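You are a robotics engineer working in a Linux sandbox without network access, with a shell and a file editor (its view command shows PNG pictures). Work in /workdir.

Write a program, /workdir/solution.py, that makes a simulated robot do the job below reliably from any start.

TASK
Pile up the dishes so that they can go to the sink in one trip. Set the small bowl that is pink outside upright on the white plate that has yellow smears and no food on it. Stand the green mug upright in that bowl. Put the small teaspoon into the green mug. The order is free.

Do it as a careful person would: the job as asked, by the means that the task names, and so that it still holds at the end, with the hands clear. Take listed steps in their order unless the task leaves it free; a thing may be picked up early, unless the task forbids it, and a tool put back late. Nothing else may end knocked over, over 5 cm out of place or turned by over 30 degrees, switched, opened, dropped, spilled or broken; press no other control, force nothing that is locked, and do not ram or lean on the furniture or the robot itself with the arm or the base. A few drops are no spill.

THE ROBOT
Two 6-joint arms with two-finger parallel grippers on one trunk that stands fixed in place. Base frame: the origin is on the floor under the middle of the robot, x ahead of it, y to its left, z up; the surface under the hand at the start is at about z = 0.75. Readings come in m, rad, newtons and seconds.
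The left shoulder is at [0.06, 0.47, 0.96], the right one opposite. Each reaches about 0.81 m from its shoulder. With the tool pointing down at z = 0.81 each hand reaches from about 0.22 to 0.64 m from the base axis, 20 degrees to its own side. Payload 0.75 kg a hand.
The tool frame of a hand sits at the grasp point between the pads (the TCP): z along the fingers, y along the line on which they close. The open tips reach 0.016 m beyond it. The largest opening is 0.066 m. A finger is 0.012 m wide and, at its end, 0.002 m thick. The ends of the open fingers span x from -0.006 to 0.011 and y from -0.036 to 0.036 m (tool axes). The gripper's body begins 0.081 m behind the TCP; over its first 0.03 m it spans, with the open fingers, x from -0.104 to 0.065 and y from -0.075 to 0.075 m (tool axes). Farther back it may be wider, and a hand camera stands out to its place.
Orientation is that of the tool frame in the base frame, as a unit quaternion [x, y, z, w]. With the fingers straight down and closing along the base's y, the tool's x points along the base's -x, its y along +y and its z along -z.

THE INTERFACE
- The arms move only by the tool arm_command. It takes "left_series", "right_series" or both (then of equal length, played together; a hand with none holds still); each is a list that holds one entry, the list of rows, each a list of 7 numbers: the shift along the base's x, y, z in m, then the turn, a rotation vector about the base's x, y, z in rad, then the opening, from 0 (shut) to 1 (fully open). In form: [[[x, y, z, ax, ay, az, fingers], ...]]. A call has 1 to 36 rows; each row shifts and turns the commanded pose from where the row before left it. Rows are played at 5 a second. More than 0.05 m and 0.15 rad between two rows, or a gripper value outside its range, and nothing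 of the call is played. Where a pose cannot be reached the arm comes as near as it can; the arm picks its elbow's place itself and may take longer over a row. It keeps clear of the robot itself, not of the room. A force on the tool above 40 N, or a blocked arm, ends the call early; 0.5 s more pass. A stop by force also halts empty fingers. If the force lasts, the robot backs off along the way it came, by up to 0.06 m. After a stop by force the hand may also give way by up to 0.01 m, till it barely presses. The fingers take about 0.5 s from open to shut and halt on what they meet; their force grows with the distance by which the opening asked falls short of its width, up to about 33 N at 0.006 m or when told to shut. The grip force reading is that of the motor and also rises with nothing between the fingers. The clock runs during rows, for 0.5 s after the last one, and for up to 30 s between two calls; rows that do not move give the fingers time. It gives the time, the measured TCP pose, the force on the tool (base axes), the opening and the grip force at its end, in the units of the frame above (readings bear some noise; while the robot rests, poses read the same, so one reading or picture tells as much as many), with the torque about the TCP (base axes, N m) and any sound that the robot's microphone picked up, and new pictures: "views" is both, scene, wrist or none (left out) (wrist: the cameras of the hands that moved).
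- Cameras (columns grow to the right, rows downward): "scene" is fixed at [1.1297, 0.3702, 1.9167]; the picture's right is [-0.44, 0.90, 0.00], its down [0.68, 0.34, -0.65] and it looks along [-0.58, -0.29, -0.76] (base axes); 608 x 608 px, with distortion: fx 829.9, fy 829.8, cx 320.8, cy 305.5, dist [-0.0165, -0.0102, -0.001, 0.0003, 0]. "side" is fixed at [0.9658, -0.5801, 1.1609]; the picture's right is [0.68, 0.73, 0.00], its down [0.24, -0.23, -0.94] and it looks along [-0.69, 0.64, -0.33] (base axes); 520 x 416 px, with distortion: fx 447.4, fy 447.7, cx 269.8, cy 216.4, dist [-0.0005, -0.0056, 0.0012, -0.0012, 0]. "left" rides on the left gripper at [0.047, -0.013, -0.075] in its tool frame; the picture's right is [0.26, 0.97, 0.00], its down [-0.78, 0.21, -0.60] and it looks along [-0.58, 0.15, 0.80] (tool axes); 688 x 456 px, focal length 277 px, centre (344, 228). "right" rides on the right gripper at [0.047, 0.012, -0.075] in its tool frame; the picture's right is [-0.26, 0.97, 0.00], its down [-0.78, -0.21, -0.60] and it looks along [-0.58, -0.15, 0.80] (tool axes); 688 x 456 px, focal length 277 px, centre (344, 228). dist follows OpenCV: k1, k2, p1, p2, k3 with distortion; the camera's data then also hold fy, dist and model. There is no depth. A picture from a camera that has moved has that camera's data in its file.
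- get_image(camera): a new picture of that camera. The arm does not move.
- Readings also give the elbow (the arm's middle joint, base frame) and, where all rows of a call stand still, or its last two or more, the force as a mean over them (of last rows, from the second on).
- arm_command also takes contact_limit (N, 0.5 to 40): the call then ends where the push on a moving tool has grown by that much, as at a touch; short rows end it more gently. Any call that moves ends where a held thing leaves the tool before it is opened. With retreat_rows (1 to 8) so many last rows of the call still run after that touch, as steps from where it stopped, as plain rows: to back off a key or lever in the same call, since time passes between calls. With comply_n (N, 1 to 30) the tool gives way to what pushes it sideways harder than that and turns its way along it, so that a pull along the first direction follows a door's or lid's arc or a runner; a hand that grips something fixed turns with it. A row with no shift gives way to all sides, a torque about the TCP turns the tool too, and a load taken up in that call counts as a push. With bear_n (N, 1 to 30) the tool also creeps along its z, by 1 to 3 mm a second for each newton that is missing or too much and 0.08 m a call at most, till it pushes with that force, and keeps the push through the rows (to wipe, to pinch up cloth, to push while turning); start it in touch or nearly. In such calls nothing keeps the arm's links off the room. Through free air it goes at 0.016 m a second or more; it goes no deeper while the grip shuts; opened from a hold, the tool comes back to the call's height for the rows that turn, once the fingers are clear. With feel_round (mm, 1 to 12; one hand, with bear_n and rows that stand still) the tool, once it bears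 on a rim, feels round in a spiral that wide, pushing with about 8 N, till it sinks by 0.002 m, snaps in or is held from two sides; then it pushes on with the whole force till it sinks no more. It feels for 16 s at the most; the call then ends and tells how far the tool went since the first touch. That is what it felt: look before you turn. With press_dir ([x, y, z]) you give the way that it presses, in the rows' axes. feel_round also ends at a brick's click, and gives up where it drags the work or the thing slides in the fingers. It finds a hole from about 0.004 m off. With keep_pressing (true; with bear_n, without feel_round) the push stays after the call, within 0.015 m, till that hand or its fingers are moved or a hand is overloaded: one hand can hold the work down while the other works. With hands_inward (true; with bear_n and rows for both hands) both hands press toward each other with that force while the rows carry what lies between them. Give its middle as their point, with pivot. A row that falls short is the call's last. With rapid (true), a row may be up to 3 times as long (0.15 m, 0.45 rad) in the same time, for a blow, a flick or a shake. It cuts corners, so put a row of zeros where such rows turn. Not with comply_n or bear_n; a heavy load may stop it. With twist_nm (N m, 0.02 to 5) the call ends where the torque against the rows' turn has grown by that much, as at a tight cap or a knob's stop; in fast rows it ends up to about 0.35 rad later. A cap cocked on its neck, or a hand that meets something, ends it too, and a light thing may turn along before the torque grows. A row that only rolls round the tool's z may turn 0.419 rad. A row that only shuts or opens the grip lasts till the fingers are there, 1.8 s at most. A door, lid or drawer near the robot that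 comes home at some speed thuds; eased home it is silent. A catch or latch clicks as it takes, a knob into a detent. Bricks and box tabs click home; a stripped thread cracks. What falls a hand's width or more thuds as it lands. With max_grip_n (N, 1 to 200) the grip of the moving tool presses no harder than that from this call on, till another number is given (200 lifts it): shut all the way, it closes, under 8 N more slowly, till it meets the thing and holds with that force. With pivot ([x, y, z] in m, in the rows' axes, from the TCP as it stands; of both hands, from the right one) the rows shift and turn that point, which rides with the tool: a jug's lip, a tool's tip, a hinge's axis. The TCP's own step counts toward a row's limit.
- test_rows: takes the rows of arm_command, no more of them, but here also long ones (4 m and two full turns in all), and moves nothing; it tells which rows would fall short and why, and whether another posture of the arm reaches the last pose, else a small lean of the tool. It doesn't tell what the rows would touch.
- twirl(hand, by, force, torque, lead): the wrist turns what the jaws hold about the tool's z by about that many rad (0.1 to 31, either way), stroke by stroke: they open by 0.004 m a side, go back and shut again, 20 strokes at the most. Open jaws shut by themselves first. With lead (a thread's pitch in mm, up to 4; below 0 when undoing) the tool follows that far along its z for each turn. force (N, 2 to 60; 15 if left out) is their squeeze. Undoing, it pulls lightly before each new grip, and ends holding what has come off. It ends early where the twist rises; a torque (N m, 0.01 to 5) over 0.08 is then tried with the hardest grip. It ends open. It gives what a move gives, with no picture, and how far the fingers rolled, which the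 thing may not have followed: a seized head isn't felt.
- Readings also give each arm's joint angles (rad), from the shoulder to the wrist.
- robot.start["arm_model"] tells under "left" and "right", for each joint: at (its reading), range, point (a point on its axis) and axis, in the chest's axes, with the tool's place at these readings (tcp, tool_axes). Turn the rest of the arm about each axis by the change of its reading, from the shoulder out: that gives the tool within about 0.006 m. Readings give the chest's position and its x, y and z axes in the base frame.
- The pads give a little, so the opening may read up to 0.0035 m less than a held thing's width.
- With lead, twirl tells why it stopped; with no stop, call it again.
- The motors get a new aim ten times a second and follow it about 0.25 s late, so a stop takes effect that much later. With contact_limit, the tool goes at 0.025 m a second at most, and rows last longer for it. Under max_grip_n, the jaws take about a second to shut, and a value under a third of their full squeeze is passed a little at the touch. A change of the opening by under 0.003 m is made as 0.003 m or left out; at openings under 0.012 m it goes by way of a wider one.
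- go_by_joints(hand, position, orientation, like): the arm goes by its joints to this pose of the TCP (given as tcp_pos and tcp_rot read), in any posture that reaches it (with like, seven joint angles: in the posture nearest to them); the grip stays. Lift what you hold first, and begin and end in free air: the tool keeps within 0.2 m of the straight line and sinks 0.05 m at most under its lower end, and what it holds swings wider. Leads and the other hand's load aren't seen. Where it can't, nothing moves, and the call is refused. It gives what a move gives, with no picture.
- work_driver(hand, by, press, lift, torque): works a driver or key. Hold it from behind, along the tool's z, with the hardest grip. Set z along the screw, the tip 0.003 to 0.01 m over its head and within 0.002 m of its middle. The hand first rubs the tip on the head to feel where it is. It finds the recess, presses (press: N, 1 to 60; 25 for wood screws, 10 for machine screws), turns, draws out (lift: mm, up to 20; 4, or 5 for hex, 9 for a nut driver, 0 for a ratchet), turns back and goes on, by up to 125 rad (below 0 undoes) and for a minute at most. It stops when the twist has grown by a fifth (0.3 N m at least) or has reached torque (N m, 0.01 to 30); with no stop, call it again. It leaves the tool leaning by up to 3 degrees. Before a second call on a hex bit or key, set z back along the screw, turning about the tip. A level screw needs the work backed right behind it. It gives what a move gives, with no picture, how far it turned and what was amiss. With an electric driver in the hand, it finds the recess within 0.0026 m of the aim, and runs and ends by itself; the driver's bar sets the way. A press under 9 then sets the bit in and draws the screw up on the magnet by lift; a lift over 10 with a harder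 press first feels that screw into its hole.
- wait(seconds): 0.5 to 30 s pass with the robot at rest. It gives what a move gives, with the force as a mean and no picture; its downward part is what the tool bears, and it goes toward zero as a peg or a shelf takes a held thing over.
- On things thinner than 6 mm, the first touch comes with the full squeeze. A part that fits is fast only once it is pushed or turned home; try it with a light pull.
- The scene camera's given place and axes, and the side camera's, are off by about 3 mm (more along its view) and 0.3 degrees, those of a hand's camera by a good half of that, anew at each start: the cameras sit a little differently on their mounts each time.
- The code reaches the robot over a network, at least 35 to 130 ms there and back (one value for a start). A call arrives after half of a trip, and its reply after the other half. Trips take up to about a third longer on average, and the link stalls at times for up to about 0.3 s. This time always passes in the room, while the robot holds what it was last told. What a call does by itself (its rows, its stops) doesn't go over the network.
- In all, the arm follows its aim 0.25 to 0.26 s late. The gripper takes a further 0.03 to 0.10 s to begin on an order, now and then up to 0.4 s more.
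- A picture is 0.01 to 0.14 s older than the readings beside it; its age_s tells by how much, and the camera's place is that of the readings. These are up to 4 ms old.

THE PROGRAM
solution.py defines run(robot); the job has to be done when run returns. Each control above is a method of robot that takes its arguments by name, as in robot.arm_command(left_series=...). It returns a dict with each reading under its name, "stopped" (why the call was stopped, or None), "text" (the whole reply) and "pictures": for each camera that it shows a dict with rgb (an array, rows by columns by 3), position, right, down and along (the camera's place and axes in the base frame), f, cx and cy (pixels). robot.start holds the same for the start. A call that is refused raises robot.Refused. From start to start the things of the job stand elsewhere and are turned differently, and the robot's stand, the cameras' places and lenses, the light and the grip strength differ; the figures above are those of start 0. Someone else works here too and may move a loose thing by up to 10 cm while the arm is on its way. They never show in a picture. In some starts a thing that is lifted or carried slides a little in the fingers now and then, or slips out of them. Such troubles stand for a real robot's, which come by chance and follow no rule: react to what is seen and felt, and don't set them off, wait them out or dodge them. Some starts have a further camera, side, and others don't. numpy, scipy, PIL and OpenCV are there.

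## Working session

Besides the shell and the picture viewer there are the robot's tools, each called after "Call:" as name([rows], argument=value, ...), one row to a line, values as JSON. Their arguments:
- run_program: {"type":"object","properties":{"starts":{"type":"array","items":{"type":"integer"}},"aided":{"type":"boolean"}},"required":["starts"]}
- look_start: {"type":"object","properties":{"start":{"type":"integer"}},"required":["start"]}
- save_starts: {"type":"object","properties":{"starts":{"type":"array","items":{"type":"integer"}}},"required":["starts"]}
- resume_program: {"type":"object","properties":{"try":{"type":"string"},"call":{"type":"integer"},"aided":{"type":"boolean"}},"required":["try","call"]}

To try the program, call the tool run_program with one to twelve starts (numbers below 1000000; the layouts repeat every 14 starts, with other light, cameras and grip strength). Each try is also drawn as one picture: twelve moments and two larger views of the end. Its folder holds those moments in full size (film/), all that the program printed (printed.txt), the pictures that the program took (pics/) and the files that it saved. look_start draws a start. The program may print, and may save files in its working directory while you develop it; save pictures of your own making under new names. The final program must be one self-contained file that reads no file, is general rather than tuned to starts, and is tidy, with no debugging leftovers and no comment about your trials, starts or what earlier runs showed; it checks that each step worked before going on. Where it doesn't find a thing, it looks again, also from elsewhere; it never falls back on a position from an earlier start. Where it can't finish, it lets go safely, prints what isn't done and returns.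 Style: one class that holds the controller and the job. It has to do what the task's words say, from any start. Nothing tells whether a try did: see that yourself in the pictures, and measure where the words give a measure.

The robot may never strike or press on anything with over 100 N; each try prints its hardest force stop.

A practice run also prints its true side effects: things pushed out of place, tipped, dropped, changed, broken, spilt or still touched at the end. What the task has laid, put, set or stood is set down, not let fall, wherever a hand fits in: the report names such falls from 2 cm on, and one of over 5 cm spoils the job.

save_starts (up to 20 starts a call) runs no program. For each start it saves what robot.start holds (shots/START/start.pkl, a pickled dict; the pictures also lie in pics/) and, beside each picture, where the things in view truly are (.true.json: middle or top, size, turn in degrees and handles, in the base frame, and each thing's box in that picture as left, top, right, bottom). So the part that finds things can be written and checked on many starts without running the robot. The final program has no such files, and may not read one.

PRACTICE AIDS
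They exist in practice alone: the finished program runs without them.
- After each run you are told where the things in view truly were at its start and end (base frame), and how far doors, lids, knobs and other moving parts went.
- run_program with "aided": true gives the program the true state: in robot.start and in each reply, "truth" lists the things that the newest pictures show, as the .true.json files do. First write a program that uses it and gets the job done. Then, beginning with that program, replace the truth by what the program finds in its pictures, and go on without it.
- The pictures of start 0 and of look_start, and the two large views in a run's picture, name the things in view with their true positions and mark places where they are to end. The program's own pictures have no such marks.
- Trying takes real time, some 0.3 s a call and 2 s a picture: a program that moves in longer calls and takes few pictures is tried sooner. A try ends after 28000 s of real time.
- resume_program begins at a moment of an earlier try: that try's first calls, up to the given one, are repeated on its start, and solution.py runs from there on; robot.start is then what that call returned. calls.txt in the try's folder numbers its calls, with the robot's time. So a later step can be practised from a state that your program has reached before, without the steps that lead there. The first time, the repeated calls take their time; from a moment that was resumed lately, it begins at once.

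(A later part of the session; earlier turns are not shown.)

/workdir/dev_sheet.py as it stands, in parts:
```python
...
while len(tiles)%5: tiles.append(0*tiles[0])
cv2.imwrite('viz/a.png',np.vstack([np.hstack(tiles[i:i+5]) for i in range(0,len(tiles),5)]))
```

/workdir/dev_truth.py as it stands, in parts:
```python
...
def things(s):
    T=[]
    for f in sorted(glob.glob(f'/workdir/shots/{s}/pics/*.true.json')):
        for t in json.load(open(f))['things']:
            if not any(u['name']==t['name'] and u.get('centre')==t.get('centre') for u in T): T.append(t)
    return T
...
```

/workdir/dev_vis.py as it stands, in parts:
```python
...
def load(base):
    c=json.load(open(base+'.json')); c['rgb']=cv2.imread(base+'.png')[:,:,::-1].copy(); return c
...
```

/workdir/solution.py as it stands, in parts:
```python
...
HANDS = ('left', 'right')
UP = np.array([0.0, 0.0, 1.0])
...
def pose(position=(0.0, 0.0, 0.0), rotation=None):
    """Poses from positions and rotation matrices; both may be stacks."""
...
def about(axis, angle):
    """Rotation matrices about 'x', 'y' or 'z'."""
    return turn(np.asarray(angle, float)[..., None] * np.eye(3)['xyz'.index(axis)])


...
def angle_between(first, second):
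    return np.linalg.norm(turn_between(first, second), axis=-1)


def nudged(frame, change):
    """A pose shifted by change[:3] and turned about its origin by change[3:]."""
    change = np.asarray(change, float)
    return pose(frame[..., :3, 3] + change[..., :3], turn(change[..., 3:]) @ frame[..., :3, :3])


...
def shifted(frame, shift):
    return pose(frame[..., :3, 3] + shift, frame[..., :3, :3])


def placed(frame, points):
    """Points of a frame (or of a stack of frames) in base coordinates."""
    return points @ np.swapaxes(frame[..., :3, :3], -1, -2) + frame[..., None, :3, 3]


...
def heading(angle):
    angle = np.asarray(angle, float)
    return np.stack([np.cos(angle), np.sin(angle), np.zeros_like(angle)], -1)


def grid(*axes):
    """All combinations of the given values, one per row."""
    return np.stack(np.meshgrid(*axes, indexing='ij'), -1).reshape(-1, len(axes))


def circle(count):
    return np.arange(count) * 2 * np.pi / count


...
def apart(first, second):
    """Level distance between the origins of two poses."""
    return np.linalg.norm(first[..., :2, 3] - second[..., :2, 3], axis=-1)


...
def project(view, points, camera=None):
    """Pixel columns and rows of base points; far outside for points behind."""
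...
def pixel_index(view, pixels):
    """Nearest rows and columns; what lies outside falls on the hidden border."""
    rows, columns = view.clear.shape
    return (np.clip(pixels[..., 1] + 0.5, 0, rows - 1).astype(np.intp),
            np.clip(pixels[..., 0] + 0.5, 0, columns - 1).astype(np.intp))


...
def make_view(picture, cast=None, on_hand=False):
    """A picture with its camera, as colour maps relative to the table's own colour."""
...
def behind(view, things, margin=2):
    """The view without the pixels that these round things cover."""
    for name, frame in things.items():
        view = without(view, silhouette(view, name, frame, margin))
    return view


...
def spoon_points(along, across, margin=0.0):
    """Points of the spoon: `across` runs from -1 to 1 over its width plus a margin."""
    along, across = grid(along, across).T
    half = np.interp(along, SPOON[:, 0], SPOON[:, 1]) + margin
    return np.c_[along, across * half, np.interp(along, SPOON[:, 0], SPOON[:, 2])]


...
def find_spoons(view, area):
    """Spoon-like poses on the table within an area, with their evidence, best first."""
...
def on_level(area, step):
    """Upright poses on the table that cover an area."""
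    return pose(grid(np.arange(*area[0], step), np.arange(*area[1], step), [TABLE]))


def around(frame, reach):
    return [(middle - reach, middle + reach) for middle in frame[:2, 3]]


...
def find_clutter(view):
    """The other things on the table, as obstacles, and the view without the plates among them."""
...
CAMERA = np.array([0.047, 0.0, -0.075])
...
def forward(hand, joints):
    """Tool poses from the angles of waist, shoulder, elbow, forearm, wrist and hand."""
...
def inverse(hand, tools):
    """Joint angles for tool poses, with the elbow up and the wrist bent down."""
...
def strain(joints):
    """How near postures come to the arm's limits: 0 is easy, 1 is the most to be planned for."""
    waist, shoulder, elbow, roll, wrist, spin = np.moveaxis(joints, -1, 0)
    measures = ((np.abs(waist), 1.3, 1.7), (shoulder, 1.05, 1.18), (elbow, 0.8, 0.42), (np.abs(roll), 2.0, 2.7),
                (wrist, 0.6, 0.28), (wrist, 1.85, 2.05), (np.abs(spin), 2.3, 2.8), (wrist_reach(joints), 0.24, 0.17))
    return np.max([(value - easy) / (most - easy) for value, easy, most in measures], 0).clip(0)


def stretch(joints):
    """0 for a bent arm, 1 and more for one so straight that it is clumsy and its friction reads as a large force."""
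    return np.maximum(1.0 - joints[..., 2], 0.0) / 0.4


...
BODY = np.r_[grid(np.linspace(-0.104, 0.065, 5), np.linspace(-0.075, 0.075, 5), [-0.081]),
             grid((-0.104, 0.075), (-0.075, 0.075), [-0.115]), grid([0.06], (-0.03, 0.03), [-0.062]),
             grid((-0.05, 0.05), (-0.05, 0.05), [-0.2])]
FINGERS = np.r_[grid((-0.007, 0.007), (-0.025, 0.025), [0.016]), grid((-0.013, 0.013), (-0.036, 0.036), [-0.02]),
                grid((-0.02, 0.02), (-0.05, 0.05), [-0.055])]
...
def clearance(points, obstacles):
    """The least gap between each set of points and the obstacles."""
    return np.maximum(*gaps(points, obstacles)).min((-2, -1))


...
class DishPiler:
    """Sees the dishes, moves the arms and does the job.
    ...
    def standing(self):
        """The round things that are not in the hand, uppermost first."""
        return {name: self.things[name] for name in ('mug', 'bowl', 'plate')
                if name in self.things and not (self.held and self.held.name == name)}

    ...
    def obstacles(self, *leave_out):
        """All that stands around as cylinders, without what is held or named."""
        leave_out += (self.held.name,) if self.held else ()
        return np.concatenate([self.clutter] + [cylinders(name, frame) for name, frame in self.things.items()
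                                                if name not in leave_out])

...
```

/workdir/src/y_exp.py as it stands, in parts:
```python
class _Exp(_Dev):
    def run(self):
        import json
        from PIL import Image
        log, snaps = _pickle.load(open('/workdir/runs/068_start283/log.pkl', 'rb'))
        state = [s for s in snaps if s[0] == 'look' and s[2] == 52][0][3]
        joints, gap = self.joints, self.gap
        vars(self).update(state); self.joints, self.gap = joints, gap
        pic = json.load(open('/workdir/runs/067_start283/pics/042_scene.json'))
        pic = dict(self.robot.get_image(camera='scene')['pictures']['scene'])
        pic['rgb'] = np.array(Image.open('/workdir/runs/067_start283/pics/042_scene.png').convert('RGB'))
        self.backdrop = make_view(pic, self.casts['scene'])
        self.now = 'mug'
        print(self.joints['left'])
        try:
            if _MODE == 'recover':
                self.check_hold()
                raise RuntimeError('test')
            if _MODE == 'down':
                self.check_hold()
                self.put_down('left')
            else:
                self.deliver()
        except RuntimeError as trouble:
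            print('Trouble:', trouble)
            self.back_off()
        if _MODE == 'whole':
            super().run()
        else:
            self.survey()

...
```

```bash
cd /workdir && grep -v '^\s*$' runs/075_start299/printed.txt | cut -c1-190; sed -n '/^def spoon_points/,/^def spoon_contrast/p' src/b_vision.py; sed -n '/^def make_view/,/^def within_bowl/p' src/b_vision.py;  sed -n '/^def find_painted/,/^def marks_under/p' src/b_vision.py
```

```text
5 8s SURVEY m (0.433 0.074 0.750 t0)[-2 -12 0 T0] b (0.385 0.241 0.750 t0)[-4 -10 0 T0] p (0.378 -0.121 0.750 t0)[-4 -13 0 T0]
UNDONE ['bowl', 'mug', 'spoon']
PLAN bowl left 2.20 direct elbow 2.40 tilt 28 28 
8 16s look l S:bmp W: e[-6, -14, -4] r[0.6, 1.0, -1.5] g0.0500 b (0.385 0.241 0.750 t0)[-4 -10 0 T0]
11 19s look l S:bmp W: e[-6, -15, -3] r[0.3, 1.0, -1.7] g0.0500 b (0.385 0.241 0.750 t0)[-4 -10 0 T0]
15 23s look l S:bmp W: e[-5, -16, -3] r[-0.0, 0.6, -1.7] g0.0500 b (0.385 0.241 0.750 t0)[-4 -10 0 T0]
19 29s look l S:bmp W: e[-6, -16, -2] r[-0.3, 0.3, -1.9] g0.0105 b* (0.381 0.249 0.763 t6)[-5 -7 -2 T2]
24 40s look l S:bmp W: e[-6, -12, -8] r[1.1, -1.1, -1.5] g0.0102 b* (0.377 -0.118 0.809 t2)[-5 -10 -3 T3]
27 42s look l S:bmp W: e[-5, -12, -8] r[0.9, -1.4, -1.5] g0.0102 b* (0.379 -0.122 0.781 t0)[-5 -10 -2 T3]
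31 land [10.9  6.5  2.6 -0.6]
35 58s SURVEY m (0.433 0.074 0.750 t0)[-2 -12 0 T0] b (0.378 -0.127 0.755 t0)[-4 -15 -0 T0] p (0.379 -0.120 0.750 t0)[-3 -12 0 T0]
UNDONE ['mug', 'spoon']
PLAN mug right 1.86 direct elbow 1.11 tilt 35 35 
38 65s look r S:bmp W: e[-3, -8, -13] r[-1.4, -0.5, -0.4] g0.0422 m (0.433 0.074 0.750 t0)[-2 -12 1 T0]
41 68s look r S:bmp W: e[-3, -9, -13] r[-1.4, -0.8, -0.1] g0.0422 m (0.433 0.074 0.750 t0)[-3 -12 1 T0]
45 72s look r S:bmp W: e[-3, -8, -11] r[-2.3, -0.8, -0.1] g0.0422 m (0.433 0.073 0.750 t0)[-2 -12 0 T0]
50 77s look r S:mp W: e[-4, -8, -10] r[-2.4, -0.7, -0.2] g0.0071 m* (0.431 0.072 0.777 t2)[-2 -8 0 T1]
51 STOPPED stopped in row 13 (right hand): the held thing left the tool; the comm
51 SLIDE mug [ 30.  51. 116.] g0.0000 T0 z0.797
Trouble: the right arm was stopped: stopped in row 13 (right hand): the held thing left the tool; the commanded pose is now the measured one
56 92s SURVEY m (0.349 0.014 0.750 t0)[-3 -13 0 T0] b (0.378 -0.126 0.755 t0)[-4 -14 -0 T0] p (0.379 -0.120 0.750 t0)[-3 -12 0 T0]
UNDONE ['mug', 'spoon']
PLAN mug right 1.11 direct elbow 1.13 tilt 0 0 
59 99s look r S:bmp W: e[3, -13, -7] r[-4.6, -1.3, 0.0] g0.0422 m (0.349 0.014 0.750 t0)[-3 -14 0 T0]
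62 102s look r S:bmp W: e[2, -14, -7] r[-4.4, -1.6, -0.1] g0.0422 m (0.350 0.014 0.750 t0)[-2 -13 1 T0]
66 106s look r S:bmp W: e[2, -15, -6] r[-4.2, -1.9, -0.1] g0.0422 m (0.350 0.015 0.750 t0)[-2 -13 1 T0]
71 112s look r S:bmp W: e[1, -15, -6] r[-4.0, -1.5, 0.1] g0.0051 m* (0.350 0.014 0.778 t1)[-3 -14 -0 T0]
74 116s look r S:bmp W: e[1, -16, -4] r[-2.8, -1.1, 0.0] g0.0051 m* (0.367 -0.121 0.860 t1)[-2 -13 1 T1]
78 121s look r S:bmp W: e[1, -16, -3] r[-2.5, -0.9, 0.1] g0.0051 m* (0.368 -0.127 0.797 t1)[-2 -15 2 T1]
84 land [9.6 5.6 3.2 2.8 1.9 1.9]
88 138s SURVEY m (0.371 -0.123 0.773 t2)[-2 -15 -0 T2] b (0.380 -0.127 0.755 t0)[-2 -15 0 T0] p (0.379 -0.120 0.750 t0)[-3 -12 0 T0]
91 147s look r S:bmp W: e[3, -14, 5] r[-2.3, -1.9, -0.2] g0.0660 m (0.371 -0.123 0.773 t2)[-2 -16 -0 T2]
94 149s look r S:bmp W: e[3, -18, 5] r[-1.2, -2.2, -0.3] g0.0660 m (0.371 -0.122 0.774 t2)[-2 -14 0 T2]
97 156s look r S:bmp W: e[-3, -16, -2] r[-3.5, -1.5, 0.2] g0.0660 m (0.371 -0.122 0.774 t2)[-2 -15 -0 T2]
UNDONE ['spoon']
100 159s look r S:bmp W: e[-4, -17, -2] r[-3.1, -1.0, 1.2] g0.0660 m (0.371 -0.122 0.774 t2)[-3 -15 0 T2]
103 165s look r S:bmp W: e[4, -15, 6] r[-1.7, -2.3, -0.2] g0.0660 m (0.370 -0.122 0.774 t2)[-3 -14 0 T2]
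107 177s look l S:bmp W: e[-5, -12, -4] r[2.0, -0.3, 0.2] g0.0660 m (0.371 -0.122 0.774 t2)[-3 -14 0 T2]
110 180s look l S:bp W: e[-5, -12, -4] r[2.0, -0.3, 0.2] g0.0660 m (0.371 -0.122 0.774 t2)[-3 -14 0 T2]
114 189s look r S:bmp W: e[2, -13, 5] r[-2.5, -1.1, 0.6] g0.0660 m (0.371 -0.121 0.774 t3)[-2 -14 -0 T2]
118 202s look r S:bmp W: e[-2, -15, -4] r[-3.0, 0.2, -0.2] g0.0660 m (0.371 -0.121 0.774 t3)[-2 -14 0 T2]
122 213s look l S:bmp W: e[-5, -12, -5] r[2.4, 0.6, -0.1] g0.0660 m (0.371 -0.121 0.774 t3)[-2 -14 0 T2]
125 217s look l S: W: e[-5, -12, -5] r[2.4, 0.6, -0.1] g0.0660 m (0.371 -0.121 0.774 t3)[-2 -14 0 T2]
Trouble: the spoon was not found
130 226s SURVEY m (0.370 -0.122 0.773 t2)[-3 -15 -0 T2] b (0.380 -0.127 0.755 t0)[-2 -15 0 T0] p (0.379 -0.120 0.750 t0)[-3 -12 -0 T0]
133 235s look r S:bmp W: e[4, -16, 5] r[-1.9, -1.8, -0.4] g0.0660 m (0.370 -0.123 0.773 t2)[-3 -15 -0 T2]
136 237s look r S:bmp W: e[2, -19, 6] r[-0.7, -2.2, -0.4] g0.0660 m (0.371 -0.122 0.774 t2)[-2 -15 -0 T2]
139 244s look r S:bmp W: e[-3, -17, -2] r[-3.2, -1.7, 0.1] g0.0660 m (0.371 -0.123 0.774 t2)[-2 -15 -0 T2]
UNDONE ['spoon']
142 247s look r S:bmp W: e[-4, -16, -3] r[-3.0, -1.0, 1.1] g0.0660 m (0.371 -0.123 0.774 t2)[-2 -15 0 T2]
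145 254s look r S:bmp W: e[4, -16, 6] r[-1.4, -2.3, -0.4] g0.0660 m (0.370 -0.122 0.774 t2)[-3 -15 0 T2]
149 265s look l S:bmp W: e[-4, -12, -3] r[2.2, -0.2, 0.3] g0.0660 m (0.371 -0.122 0.774 t2)[-3 -15 0 T2]
152 268s look l S:bp W: e[-4, -12, -3] r[2.2, -0.2, 0.3] g0.0660 m (0.371 -0.122 0.774 t2)[-3 -15 0 T2]
156 278s look r S:bmp W: e[2, -13, 4] r[-2.4, -1.0, 0.6] g0.0660 m (0.371 -0.122 0.774 t2)[-2 -15 0 T2]
160 290s look r S:bmp W: e[-1, -16, -4] r[-2.8, 0.2, -0.1] g0.0660 m (0.371 -0.122 0.773 t2)[-2 -15 -0 T2]
164 301s look l S:bmp W: e[-5, -12, -5] r[2.3, 0.7, -0.0] g0.0660 m (0.371 -0.122 0.774 t2)[-2 -15 0 T2]
167 305s look l S: W: e[-5, -12, -5] r[2.4, 0.6, -0.1] g0.0660 m (0.371 -0.122 0.774 t2)[-2 -15 0 T2]
Trouble: the spoon was not found
Not done: the spoon was not seen in its place in the mug.
TILTS {'b': 0, 'p': 0, 'm': 2, 's': 0}
END calls 171 clock 314.3 cpu 34
def spoon_points(along, across, margin=0.0):
    """Points of the spoon: `across` runs from -1 to 1 over its width plus a margin."""
    along, across = grid(along, across).T
    half = np.interp(along, SPOON[:, 0], SPOON[:, 1]) + margin
    return np.c_[along, across * half, np.interp(along, SPOON[:, 0], SPOON[:, 2])]


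def spoon_evidence(view, frames, grain, slack=0, head_only=False):
    """How well a view shows glinting metal against a plain ground at these poses (up to 1).

    `grain` is the number of pixels over which a sharp edge changes.
    """
    shade = view.maps['dark']
    if ('metal', grain, slack) not in view.votes:
        view.votes['metal', grain, slack] = (cv2.dilate(shade, disc(slack)),
                                             cv2.morphologyEx(shade, cv2.MORPH_GRADIENT, disc(grain)))
    darkest, glint = view.votes['metal', grain, slack]

    def at(points):
        return pixel_index(view, project(view, placed(frames, points)))

    ring = SPOON_HEAD + 0.031 * heading(circle(12))
    ground = at(ring if head_only else np.r_[spoon_points(np.arange(-0.07, 0.071, 0.014), (-1, 1), 0.010),
                                             spoon_points((-0.080, 0.079), (-1, 0, 1))])
    level = np.median(shade[ground], -1)[..., None]

    def odd(values):
        return np.clip((np.abs(values - level) - 0.05) / 0.11, 0, 1)

    def metal(index):
        shown = view.open_to['dark'][index]
        return (odd(darkest[index]) * shown).mean(-1) * np.clip(glint[index] * shown / 0.12, 0, 1).mean(-1)

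    clutter = np.where(view.open_to['dark'][ground], odd(shade[ground]), 0.6).mean(-1)
    head = metal(at(spoon_points(np.arange(0.032, 0.068, 0.008), (-0.75, 0, 0.75))))
    if head_only:
        return head - 1.3 * clutter
    return np.sqrt(head * metal(at(spoon_points(np.arange(-0.067, 0.026, 0.005), (-0.5, 0.5))))) - 1.3 * clutter


def find_spoons(view, area):
    """Spoon-like poses on the table within an area, with their evidence, best first."""
    head = pose(-SPOON_HEAD * (1, 0, 0))
    spots = on_level(area, 0.006)
    distance = np.linalg.norm(view.camera[:3, 3] - spots[:, :3, 3].mean(0))
    grain = int(np.clip(np.round(0.0025 * view.fx / distance), 2, 6))
    found = []
    for spot, _ in peaks(spots, spoon_evidence(view, spots @ head, grain, 1, head_only=True), 0.1, 0.02, most=10):
        moves = grid(*[(-0.005, 0.0, 0.005)] * 2, [0.0], [0.0], [0.0], circle(90))
        frames = nudged(spot, moves) @ head
        frame = frames[spoon_evidence(view, frames, grain, grain).argmax()]
        for step in (0.002, 0.001):
            moves = grid(*[np.arange(-2, 3) * step] * 2, [0.0], [0.0], [0.0], np.arange(-2, 3) * step * 15)
            scores = spoon_evidence(view, nudged(frame, moves), grain)
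            frame = nudged(frame, moves[np.argsort(scores)[-6:]].mean(0))
        found.append((frame, scores.max()))
    return sorted(found, key=lambda item: -item[1])


def edges_along(view, pixels, along, slack):
    """The votes for edges that run the given way at these pixels: those that darken to one side, and to the other."""
    direction = np.round(np.arctan2(along[..., 0], -along[..., 1]) * 8 / np.pi).astype(np.intp) % 8
    layers, index = edge_votes(view, 'dark', slack), pixel_index(view, pixels)
    return layers[(direction, *index)] / 255, layers[(direction + 8, *index)] / 255


def spoon_edges(view, frames, slack):
    """For the spoon at these poses, the pixels of its outline that show as a sharp edge, and those in sight."""
    corners = np.r_[SPOON, SPOON[-2::-1] * (1, -1, 1)]
    way = np.r_[0.0, np.cumsum(np.linalg.norm(np.diff(corners, axis=0), axis=1))]
    points = np.stack([np.interp(np.arange(0, way[-1], 0.003), way, values) for values in corners.T], -1)
    pixels = project(view, placed(frames, points))
    along = np.roll(pixels, -1, -2) - np.roll(pixels, 1, -2)
    lengths = np.linalg.norm(along, axis=-1).clip(0, 30) / 2 * view.open_to['dark'][pixel_index(view, pixels)]
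    return (lengths * np.maximum(*edges_along(view, pixels, along, slack))).sum(-1), lengths.sum(-1)


def searched(score, start, covariance):
    """The best scoring values within a prior, found by ever narrower sampling round the best so far."""
    random, root = np.random.default_rng(0), np.linalg.cholesky(covariance)
    best = np.zeros((1, len(start)))
    for scale, slack, count in ((1.3, 7, 2400), (0.5, 4, 900), (0.3, 4, 500), (0.17, 2, 400), (0.09, 2, 400)):
        steps = scale * random.standard_normal((count, len(start)))
        tries = np.r_[best, best[random.integers(len(best), size=count)] + steps]
        best = tries[np.argsort(0.005 * np.square(tries).sum(1) - score(start + tries @ root.T, slack))[:16]]
    return start + root @ best[:4].mean(0)


def best_pose(score, frames, spreads):
    """The best scoring of the poses frames(x), for unknowns x with these spreads."""
    prior = np.diag(np.square(spreads))
    return frames(searched(lambda x, slack: score(frames(x), slack), np.zeros(len(spreads)), prior))


def joint_evidence(views, name, frames, slack):
    """The evidence of several views, in which a hand's close view counts double."""
    return sum(2 * evidence(view, name, frames, slack) if view.on_hand else evidence(view, name, frames, slack // 2)
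               for view in views)


def rocked(views, name, frame, prior):
    """The pose that the views bear out best, of a dish that is shifted and turned about its middle within a prior."""
    def frames(changes):
        return nudged(middle_of(name, frame), changes) @ pose(-ROUND[name].height / 2 * UP)

    rough = searched(lambda x, slack: joint_evidence(views, name, frames(x), slack), np.zeros(6), prior)
    return frames(fit_outlines(lambda x: [(view, name, frames(x), view.camera) for view in views],
                               rough, np.linalg.inv(prior), (4, 3, 2))[0])


def fitted_spoon(view, frame, spreads):
    """The spoon's pose near a guess, either way round, in a close view, or None if its outline does not show."""
    def score(frames, slack):
        shown, in_sight = spoon_edges(view, frames, slack)
        return (shown - 0.5 * in_sight) / 400

    guesses = frame @ pose(rotation=about('z', circle(2)))
    fits = [best_pose(score, lambda x: guess @ stepped(x), spreads) for guess in guesses]
    frame = max(fits, key=lambda fit: score(fit, 2))
    shown, in_sight = spoon_edges(view, frame, 2)
    return frame if shown > max(0.7 * in_sight, 180) else None


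def spoon_contrast(view, change, frames, slack=0):
def make_view(picture, cast=None, on_hand=False):
    """A picture with its camera, as colour maps relative to the table's own colour."""
    axes = np.array([picture['right'], picture['down'], picture['along']], float).T
    view = SimpleNamespace(
        camera=pose(picture['position'], Rotation.from_matrix(axes).as_matrix()),
        fx=picture['f'], fy=picture.get('fy', picture['f']), cx=picture['cx'], cy=picture['cy'],
        dist=picture.get('dist'), on_hand=on_hand, votes={})
    rgb = cv2.GaussianBlur(np.asarray(picture['rgb'], np.float32), (0, 0), 0.6)
    view.clear = np.zeros(rgb.shape[:2], bool)
    view.clear[2:-2, 2:-2] = True

    index = pixel_index(view, project(view, grid(np.arange(0.24, 0.8, 0.01), np.arange(-0.4, 0.4, 0.01), [TABLE])))
    table = rgb[index][view.clear[index]]
    if len(table) < 200:
        table = rgb.reshape(-1, 3)[::29]
    bright = table.mean(1)
    table = table[bright >= 0.55 * np.percentile(bright, 90)]
    view.cast = np.median(table / (table.mean(1, keepdims=True) + 1e-3), 0) if cast is None else cast
    red, green, blue = cv2.split(rgb / (view.cast * max(np.median(table.mean(1)), 20.0)).astype(np.float32))

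    total = red + green + blue + 0.25
    view.light = (red + green + blue) / 3
    view.maps = {'dark': -0.4 * np.log(total / 3),
                 'pink': np.clip(np.minimum(red + blue - 2 * green, 2 * (red - green)) / total, 0, 1),
                 'green': np.clip((green - np.maximum(red, blue)) / total, 0, 1),
                 'yellow': (np.minimum(red, green) - blue) / total,
                 'brown': np.minimum(red - green, green - blue) / total,
                 'teal': (np.minimum(green, blue) - red - np.abs(green - blue)) / total}
    view.painted = {'pink': view.maps['pink'] > 0.08, 'green': view.maps['green'] > 0.06}
    black = (view.light < 0.3) & ~view.painted['pink'] & ~view.painted['green']
    if on_hand:
        # The fingers reach no higher into the picture than this.
        black[:int(view.cy - 0.34 * view.fy)] = False
    black = cv2.morphologyEx(black.astype(np.uint8), cv2.MORPH_OPEN, disc(3))
    _, labels, sizes, _ = cv2.connectedComponentsWithStats(black)
    robot = sizes[:, cv2.CC_STAT_AREA] > 4000
    robot[labels[~view.clear]], robot[0] = True, False
    view.clear &= cv2.dilate(robot[labels].astype(np.uint8), disc(3)) == 0
    view.open_to = {'pink': view.clear & ~view.painted['green'], 'green': view.clear & ~view.painted['pink']}
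    view.open_to['dark'] = view.open_to['pink'] & view.open_to['green']
    return view


def without(view, hidden):
    """A copy of a view in which these pixels count for nothing."""
    open_to = {colour: mask & ~hidden for colour, mask in view.open_to.items()}
    return SimpleNamespace(**{**vars(view), 'open_to': open_to})


def behind(view, things, margin=2):
    """The view without the pixels that these round things cover."""
    for name, frame in things.items():
        view = without(view, silhouette(view, name, frame, margin))
    return view


def within_bowl(view, frame):
def find_painted(view, painted, radius, height, distance):
    """Places on the table above which the near side of a body of this size and paint shows."""
    spots = on_level(WORK_AREA, min(radius / 2, 0.015))
    wall = np.concatenate([radius * heading(circle(12)) + level * UP for level in np.linspace(0, height, 4)])
    near_side = (view.camera[:2, 3] - spots[:, :2, 3]) @ wall[:, :2].T >= 0
    index = pixel_index(view, project(view, placed(spots, wall)))
    scores = np.average(np.where(view.clear[index], 2.0 * painted[index] - 1, 0), -1, near_side)
    return [spots[(apart(spots, frame) < distance) & (scores > score - 0.1)].mean(0)
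            for frame, score in peaks(spots, scores, 0.3, distance, most=3)]


def as_obstacles(frames, radius, height):
    return np.reshape([[*frame[:2, 3], radius, TABLE + height] for frame in frames], (-1, 4))


def find_jugs(view):
    return as_obstacles(find_painted(view, view.maps['teal'] > 0.03, 0.06, 0.15, 0.2), 0.115, 0.24)


def find_clutter(view):
    """The other things on the table, as obstacles, and the view without the plates among them."""
    plates = [frame for frame, score in find_round(view, 'plate', WORK_AREA) if score > 0.2]
    for frame in plates:
        view = behind(view, {'plate': frame}, 5)
    cups = [frame for frame, score in find_round(view, 'cup', WORK_AREA) if score > 0.4]
    trifles = find_painted(view, view.painted['pink'] & view.open_to['pink'], 0.012, 0.02, 0.08)
    return np.r_[as_obstacles(plates, 0.1, 0.045), as_obstacles(cups, 0.05, 0.1), as_obstacles(trifles, 0.05, 0.035),
                 find_jugs(view)], view


def marks_under(view, name, frame, spots):
```

View /workdir/runs/075_start299/film.png

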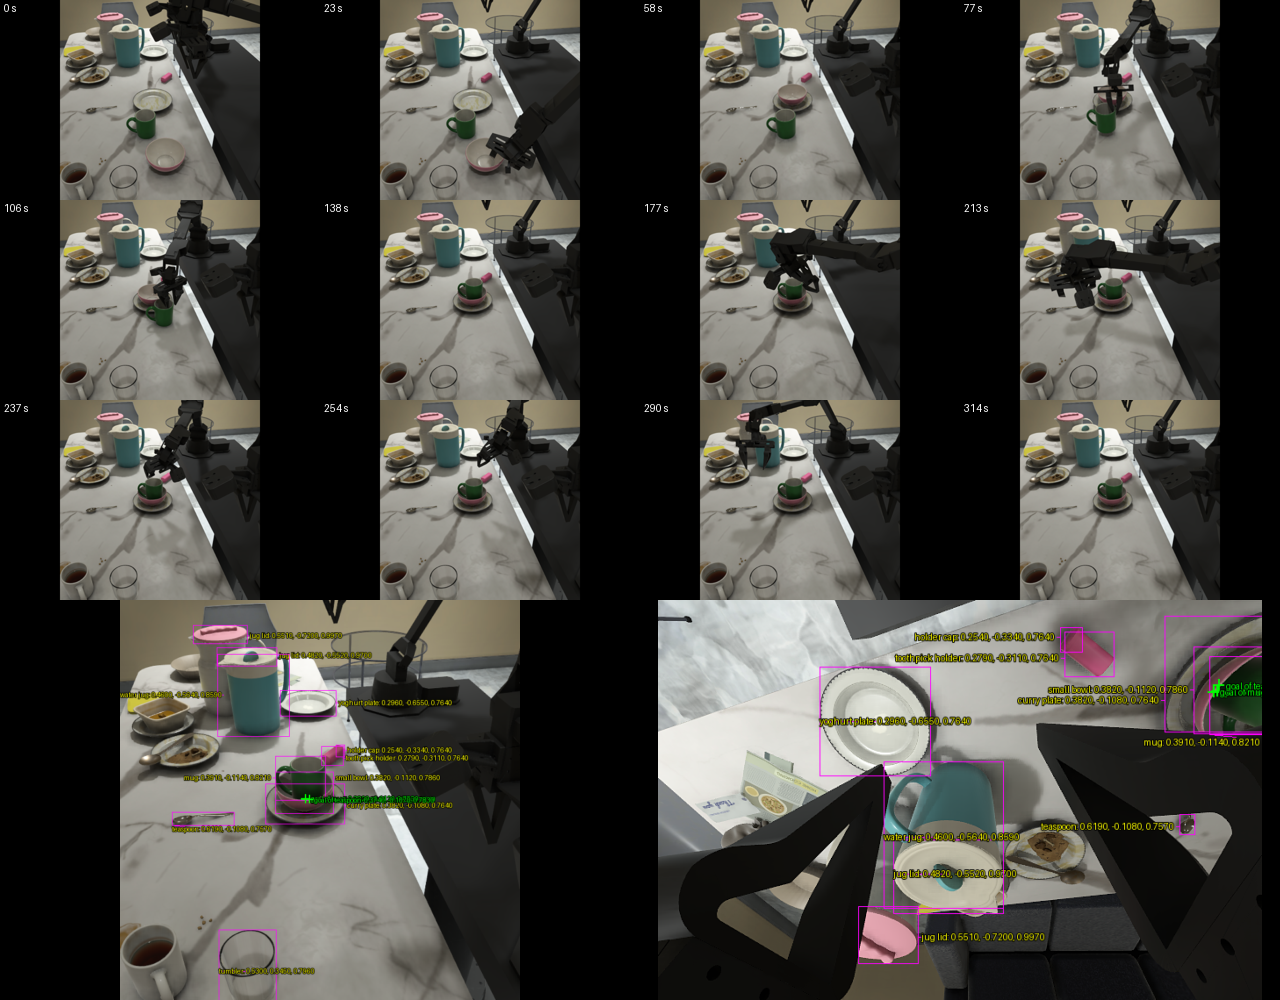

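```bash
cd /workdir && cat > dev_find.py <<'E'
import glob, pickle, numpy as np, sys, json, importlib.util, cv2
from PIL import Image
spec=importlib.util.spec_from_file_location('S','/workdir/solution.py'); S=importlib.util.module_from_spec(spec); spec.loader.exec_module(S)
R='runs/'+sys.argv[1]
log,snaps=pickle.load(open(R+'/log.pkl','rb'))
files={c:sorted(glob.glob(f'{R}/pics/*_{c}.png'))[1:] for c in('scene','left','right')}
pics={}
for c in files:
    es=[e for e in log[1:] if c in e[3]['pictures']]
    for e,f in zip(es,files[c]): pics[e[0]]=(c,dict(e[3]['pictures'][c],rgb=np.array(Image.open(f).convert('RGB'))))
tiles=[]
for s in snaps:
    if s[0] not in('survey','look'): continue
    st=s[4]; t=s[5].get('spoon'); true=S.pose((*t['centre'][:2],0.75),S.about('z',np.radians(t['yaw'])))
    if s[0]=='survey':
        n=min(k for k in pics if k>s[2] and pics[k][0]=='scene'); view=S.make_view(pics[n][1],st['casts']['scene']); area=S.SPOON_AREA
    else:
        if s[2]<int(sys.argv[2]) or s[2]>int(sys.argv[3]): continue
        n=s[2]+2; c,p=pics[n]; view=S.make_view(p,st['casts'][c],True)
        read=S.forward(c,st['joints'][c]); view.camera=S.nudged(read,st['error'][c])@np.linalg.inv(read)@view.camera; area=S.around(true,0.22)
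    found=S.find_spoons(S.behind(view,{k:v for k,v in st['things'].items() if k!='spoon'},4),area)
    print(n,pics[n][0],[('%.2f'%sc,'%.0f'%(1000*S.apart(f,true)),'%.0f'%np.degrees(S.angle_between(f,true))) for f,sc in found[:5]])
    x,y=S.project(view,true[None,:3,3])[0].astype(int)
    im=cv2.copyMakeBorder(pics[n][1]['rgb'][...,::-1].copy(),100,100,100,100,0)
    if 0<=x<688 and 0<=y<456:
        t=cv2.resize(im[y+20:y+180,x+20:x+180],(400,400),interpolation=cv2.INTER_CUBIC); cv2.putText(t,str(n),(4,18),0,.6,(0,255,255),2); tiles.append(t)
while len(tiles)%4: tiles.append(0*tiles[0])
cv2.imwrite('viz/a.png',np.vstack([np.hstack(tiles[i:i+4]) for i in range(0,len(tiles),4)]))
E
python dev_find.py 075_start299 97 126
```

```text
5 scene [('0.44', '3', '9'), ('0.43', '270', '7'), ('0.35', '306', '75'), ('0.35', '433', '86'), ('0.32', '452', '2')]
35 scene [('0.44', '2', '9'), ('0.40', '270', '7'), ('0.39', '301', '74'), ('0.32', '433', '86'), ('0.31', '453', '3')]
56 scene [('0.44', '3', '9'), ('0.41', '301', '74'), ('0.35', '433', '86'), ('0.31', '354', '98'), ('0.31', '13', '169')]
88 scene [('0.44', '271', '7'), ('0.43', '3', '9'), ('0.35', '433', '86'), ('0.35', '306', '75'), ('0.31', '13', '169')]
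100 right [('0.15', '266', '59')]
103 right [('0.85', '16', '2'), ('0.45', '29', '4'), ('0.30', '11', '174'), ('0.18', '24', '179'), ('0.06', '59', '118')]
107 left []
110 left []
114 right [('0.27', '248', '42'), ('0.19', '229', '23'), ('0.17', '219', '6'), ('0.02', '52', '111'), ('0.01', '116', '50')]
118 right [('0.01', '66', '85'), ('0.00', '42', '124')]
122 left []
125 left []
130 scene [('0.50', '10', '2'), ('0.40', '300', '74'), ('0.31', '434', '85'), ('0.31', '13', '169'), ('0.30', '453', '2')]
```

View /workdir/viz/a.png

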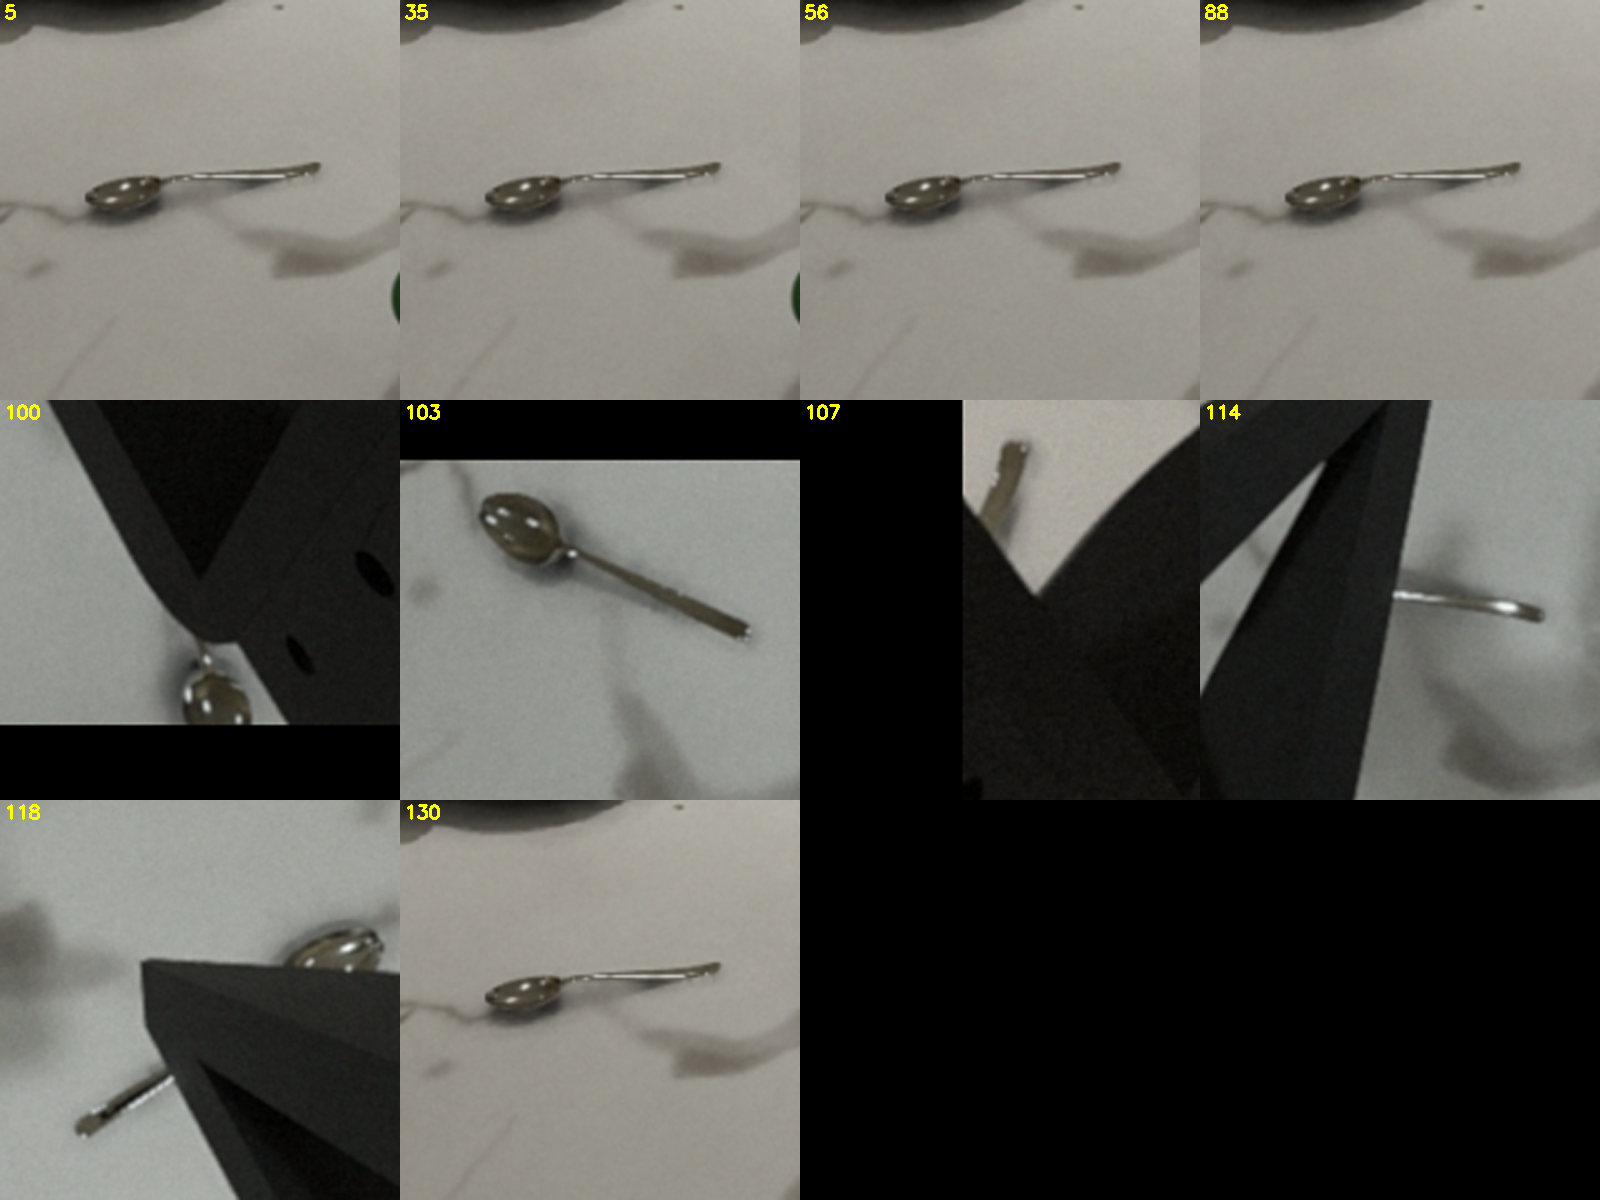

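```bash
cd /workdir && cat > dev_cover.py <<'E'
import glob, pickle, numpy as np, sys, json, importlib.util, cv2
from PIL import Image
from types import SimpleNamespace
spec=importlib.util.spec_from_file_location('S','/workdir/solution.py'); S=importlib.util.module_from_spec(spec); spec.loader.exec_module(S)
from types import SimpleNamespace as NS
globals().update({k:v for k,v in vars(S).items() if not k.startswith('__')})
R='runs/075_start299'
log,snaps=pickle.load(open(R+'/log.pkl','rb'))
files={c:sorted(glob.glob(f'{R}/pics/*_{c}.png'))[1:] for c in('scene','left','right')}
pics={}
for c in files:
    es=[e for e in log[1:] if c in e[3]['pictures']]
    for e,f in zip(es,files[c]): pics[e[0]]=(c,dict(e[3]['pictures'][c],rgb=np.array(Image.open(f).convert('RGB'))))
views={}
for s in snaps:
    if s[0]=='look' and s[2]+2 in(103,125):
        st=s[4]; c,p=pics[s[2]+2]; v=make_view(p,st['casts'][c],True); v.mount=np.linalg.inv(forward(c,st['joints'][c]))@v.camera; views[c]=v
job=DishPiler.__new__(DishPiler); vars(job).update(st)
def vantage(target,distance,aim,w,shorts,ws):
    yaw, tilt, short = grid(circle(24), np.radians([0,10, 20, 30, 40, 50]), shorts).T
    cameras = target + distance * (UP + short[:, None] * heading(yaw))
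    tools = pose(cameras, about('z', yaw) @ about('y', np.pi + tilt)) @ pose(-CAMERA)
    room = clearance(placed(tools, np.r_[BODY, FINGERS]), job.obstacles())
    joints = {hand: inverse(hand, tools) for hand in HANDS}
    costs = {hand: strain(angles) + 0.3 * stretch(angles) + w*(tilt - aim - short) ** 2 + ws*short + 9 * (room < 0.04) for hand, angles in joints.items()}
    hand = min(HANDS, key=lambda hand: costs[hand].min())
    if costs[hand].min() > 1.3: return None
    return hand,tools[costs[hand].argmin()]
rng=np.random.default_rng(0); N=1500
sp=pose(np.c_[rng.uniform(.27,.72,N),rng.uniform(-.42,.35,N),np.full(N,.75)],about('z',rng.uniform(0,6.3,N)))
sp=sp[apart(sp,job.things['plate'])>0.15]
pts=placed(sp,spoon_points(np.arange(-0.07,0.071,0.014),(-1,1),0.004))
def cover(targets,reach,*a):
    ok=np.zeros(len(sp),bool); n=0
    for t in targets:
        r=vantage(t[:3,3],*a)
        if r is None: continue
        n+=1; v=views[r[0]]; v.camera=r[1]@v.mount
        vv=behind(v,job.standing(),4)
        ok|=vv.open_to['dark'][pixel_index(v,project(v,pts))].all(1)&(np.abs(sp[:,:2,3]-t[:2,3]).max(1)<reach-0.03)
    return ok,n
T=on_level(((0.33, 0.6), (-0.3, 0.31)), 0.2); T2=shifted(T,np.array([0.07,0.1,0]))
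for a in [(0.32,0.45,1,(0,.18,.36),1),(0.32,0.2,1,(0,.18,.36),1),(0.32,0.2,4,(0,.18,.36),1),(0.32,0.2,4,(0,.18,.36,.6),.3),(0.26,0.2,4,(0,.18,.36),1)]:
    for reach in (0.22,0.32):
        o,n=cover(T,reach,*a); o2,n2=cover(T2,reach,*a)
        print(a,reach,n,n2,'%.2f %.2f both %.2f'%(o.mean(),o2.mean(),(o|o2).mean()))
    own=[]
    for i in range(60):
        r=vantage(sp[i,:3,3],*a)
        if r is None: own.append(False); continue
        v=views[r[0]]; v.camera=r[1]@v.mount
        own.append(behind(v,job.standing(),4).open_to['dark'][pixel_index(v,project(v,pts[i]))].all())
    print('   hinted',np.mean(own))
E
python dev_cover.py
```

```text
(0.32, 0.45, 1, (0, 0.18, 0.36), 1) 0.22 8 8 0.62 0.69 both 0.87
(0.32, 0.45, 1, (0, 0.18, 0.36), 1) 0.32 8 8 0.74 0.75 both 0.92
   hinted 0.7666666666666667
(0.32, 0.2, 1, (0, 0.18, 0.36), 1) 0.22 8 8 0.55 0.63 both 0.82
(0.32, 0.2, 1, (0, 0.18, 0.36), 1) 0.32 8 8 0.77 0.75 both 0.93
   hinted 0.7833333333333333
(0.32, 0.2, 4, (0, 0.18, 0.36), 1) 0.22 8 8 0.47 0.56 both 0.77
(0.32, 0.2, 4, (0, 0.18, 0.36), 1) 0.32 8 8 0.69 0.75 both 0.92
   hinted 0.7833333333333333
(0.32, 0.2, 4, (0, 0.18, 0.36, 0.6), 0.3) 0.22 8 8 0.47 0.59 both 0.77
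(0.32, 0.2, 4, (0, 0.18, 0.36, 0.6), 0.3) 0.32 8 8 0.69 0.75 both 0.92
   hinted 0.8166666666666667
(0.26, 0.2, 4, (0, 0.18, 0.36), 1) 0.22 8 8 0.42 0.51 both 0.70
(0.26, 0.2, 4, (0, 0.18, 0.36), 1) 0.32 8 8 0.62 0.66 both 0.88
   hinted 0.5333333333333333
```

```bash
cd /workdir && cat > dev_scores.py <<'E'
import glob, pickle, numpy as np, sys, json, importlib.util, cv2
from PIL import Image
from multiprocessing import Pool
cv2.setNumThreads(1)
spec=importlib.util.spec_from_file_location('S','/workdir/solution.py'); S=importlib.util.module_from_spec(spec); spec.loader.exec_module(S)
def one(f):
    R=f[:-8]
    try: log,snaps=pickle.load(open(f,'rb'))
    except Exception: return []
    files=sorted(glob.glob(f'{R}/pics/*_scene.png'))[1:]
    es=[e for e in log[1:] if 'scene' in e[3]['pictures']]
    if len(es)!=len(files): return []
    out=[]
    for s in [s for s in snaps if s[0]=='survey'][:1]:
        st=s[4]; t=s[5].get('spoon')
        if not t or t['centre'][2]>0.77: continue
        true=S.pose((*t['centre'][:2],0.75),S.about('z',np.radians(t['yaw'])))
        e,fn=next((e,fn) for e,fn in zip(es,files) if e[0]>s[2])
        view=S.make_view(dict(e[3]['pictures']['scene'],rgb=np.array(Image.open(fn).convert('RGB'))),st['casts']['scene'])
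        free=S.find_clutter(S.behind(view,{k:v for k,v in st['things'].items() if k!='spoon'},4))[1]
        found=S.find_spoons(free,S.SPOON_AREA)
        good=[sc for f,sc in found if S.apart(f,true)<0.03]
        bad=[(round(sc,2),np.round(f[:2,3],2).tolist()) for f,sc in found if S.apart(f,true)>0.06]
        out.append((max(good+[-1]),R[5:],bad[:2]))
    return out
if __name__=='__main__':
    fs={f.split('start')[1]:f for f in sorted(glob.glob('runs/0[3-7]*/log.pkl')) if not 68<int(f[5:8])<75}
    r=sum(Pool(4).map(one,fs.values()),[])
    print(len(r))
    for x in sorted(r)[:12]: print('%.2f'%x[0],x[1],[(float(a),b) for a,b in x[2]])
    print('worst false'); 
    for x in sorted([x for x in r if x[2]],key=lambda x:-x[2][0][0])[:10]: print('%.2f'%x[0],x[1],[(float(a),b) for a,b in x[2]])
E
nproc; time OMP_NUM_THREADS=1 OPENBLAS_NUM_THREADS=1 python dev_scores.py
```

```text
2
87
0.44 075_start299 [(0.27000001072883606, [0.72, -0.32]), (0.12999999523162842, [0.51, -0.53])]
0.55 040_start204 [(0.27000001072883606, [0.38, -0.42]), (0.23999999463558197, [0.48, 0.26])]
0.56 064_start250 [(0.27000001072883606, [0.52, -0.52]), (0.27000001072883606, [0.38, -0.24])]
0.57 030_start120 [(0.23999999463558197, [0.37, -0.43]), (0.18000000715255737, [0.76, 0.07])]
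0.60 075_start301 [(0.25999999046325684, [0.4, -0.23]), (0.2199999988079071, [0.54, -0.51])]
0.63 066_start272 [(0.4000000059604645, [0.54, -0.55]), (0.25, [0.39, -0.13])]
0.63 065_start264 [(0.3400000035762787, [0.39, -0.24]), (0.3100000023841858, [0.38, -0.25])]
0.63 065_start269 [(0.20000000298023224, [0.52, -0.51]), (0.12999999523162842, [0.78, -0.36])]
0.64 046_start232 [(0.3799999952316284, [0.48, 0.26]), (0.23999999463558197, [0.73, -0.41])]
0.65 061_start134 [(0.23000000417232513, [0.38, -0.42]), (0.17000000178813934, [0.77, 0.08])]
0.65 031_start92 [(0.1899999976158142, [0.33, -0.39]), (0.18000000715255737, [0.77, 0.08])]
0.65 045_start218 [(0.3499999940395355, [0.48, 0.24]), (0.20000000298023224, [0.78, -0.45])]
worst false
0.82 065_start258 [(0.4099999964237213, [0.23, -0.49]), (0.28999999165534973, [0.63, -0.23])]
0.63 066_start272 [(0.4000000059604645, [0.54, -0.55]), (0.25, [0.39, -0.13])]
0.64 046_start232 [(0.3799999952316284, [0.48, 0.26]), (0.23999999463558197, [0.73, -0.41])]
0.96 044_start100 [(0.36000001430511475, [0.43, 0.37]), (0.23000000417232513, [0.44, 0.32])]
0.89 065_start262 [(0.36000001430511475, [0.56, 0.24]), (0.23999999463558197, [0.49, 0.16])]
0.81 066_start271 [(0.36000001430511475, [0.49, 0.39]), (0.23000000417232513, [0.56, 0.39])]
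0.65 045_start218 [(0.3499999940395355, [0.48, 0.24]), (0.20000000298023224, [0.78, -0.45])]
0.85 075_start303 [(0.3499999940395355, [0.48, 0.36]), (0.2199999988079071, [0.55, 0.36])]
0.66 040_start202 [(0.3400000035762787, [0.52, -0.58]), (0.25, [0.65, -0.54])]
0.63 065_start264 [(0.3400000035762787, [0.39, -0.24]), (0.3100000023841858, [0.38, -0.25])]
real	0m25.505s
user	0m44.944s
sys	0m3.196s
```

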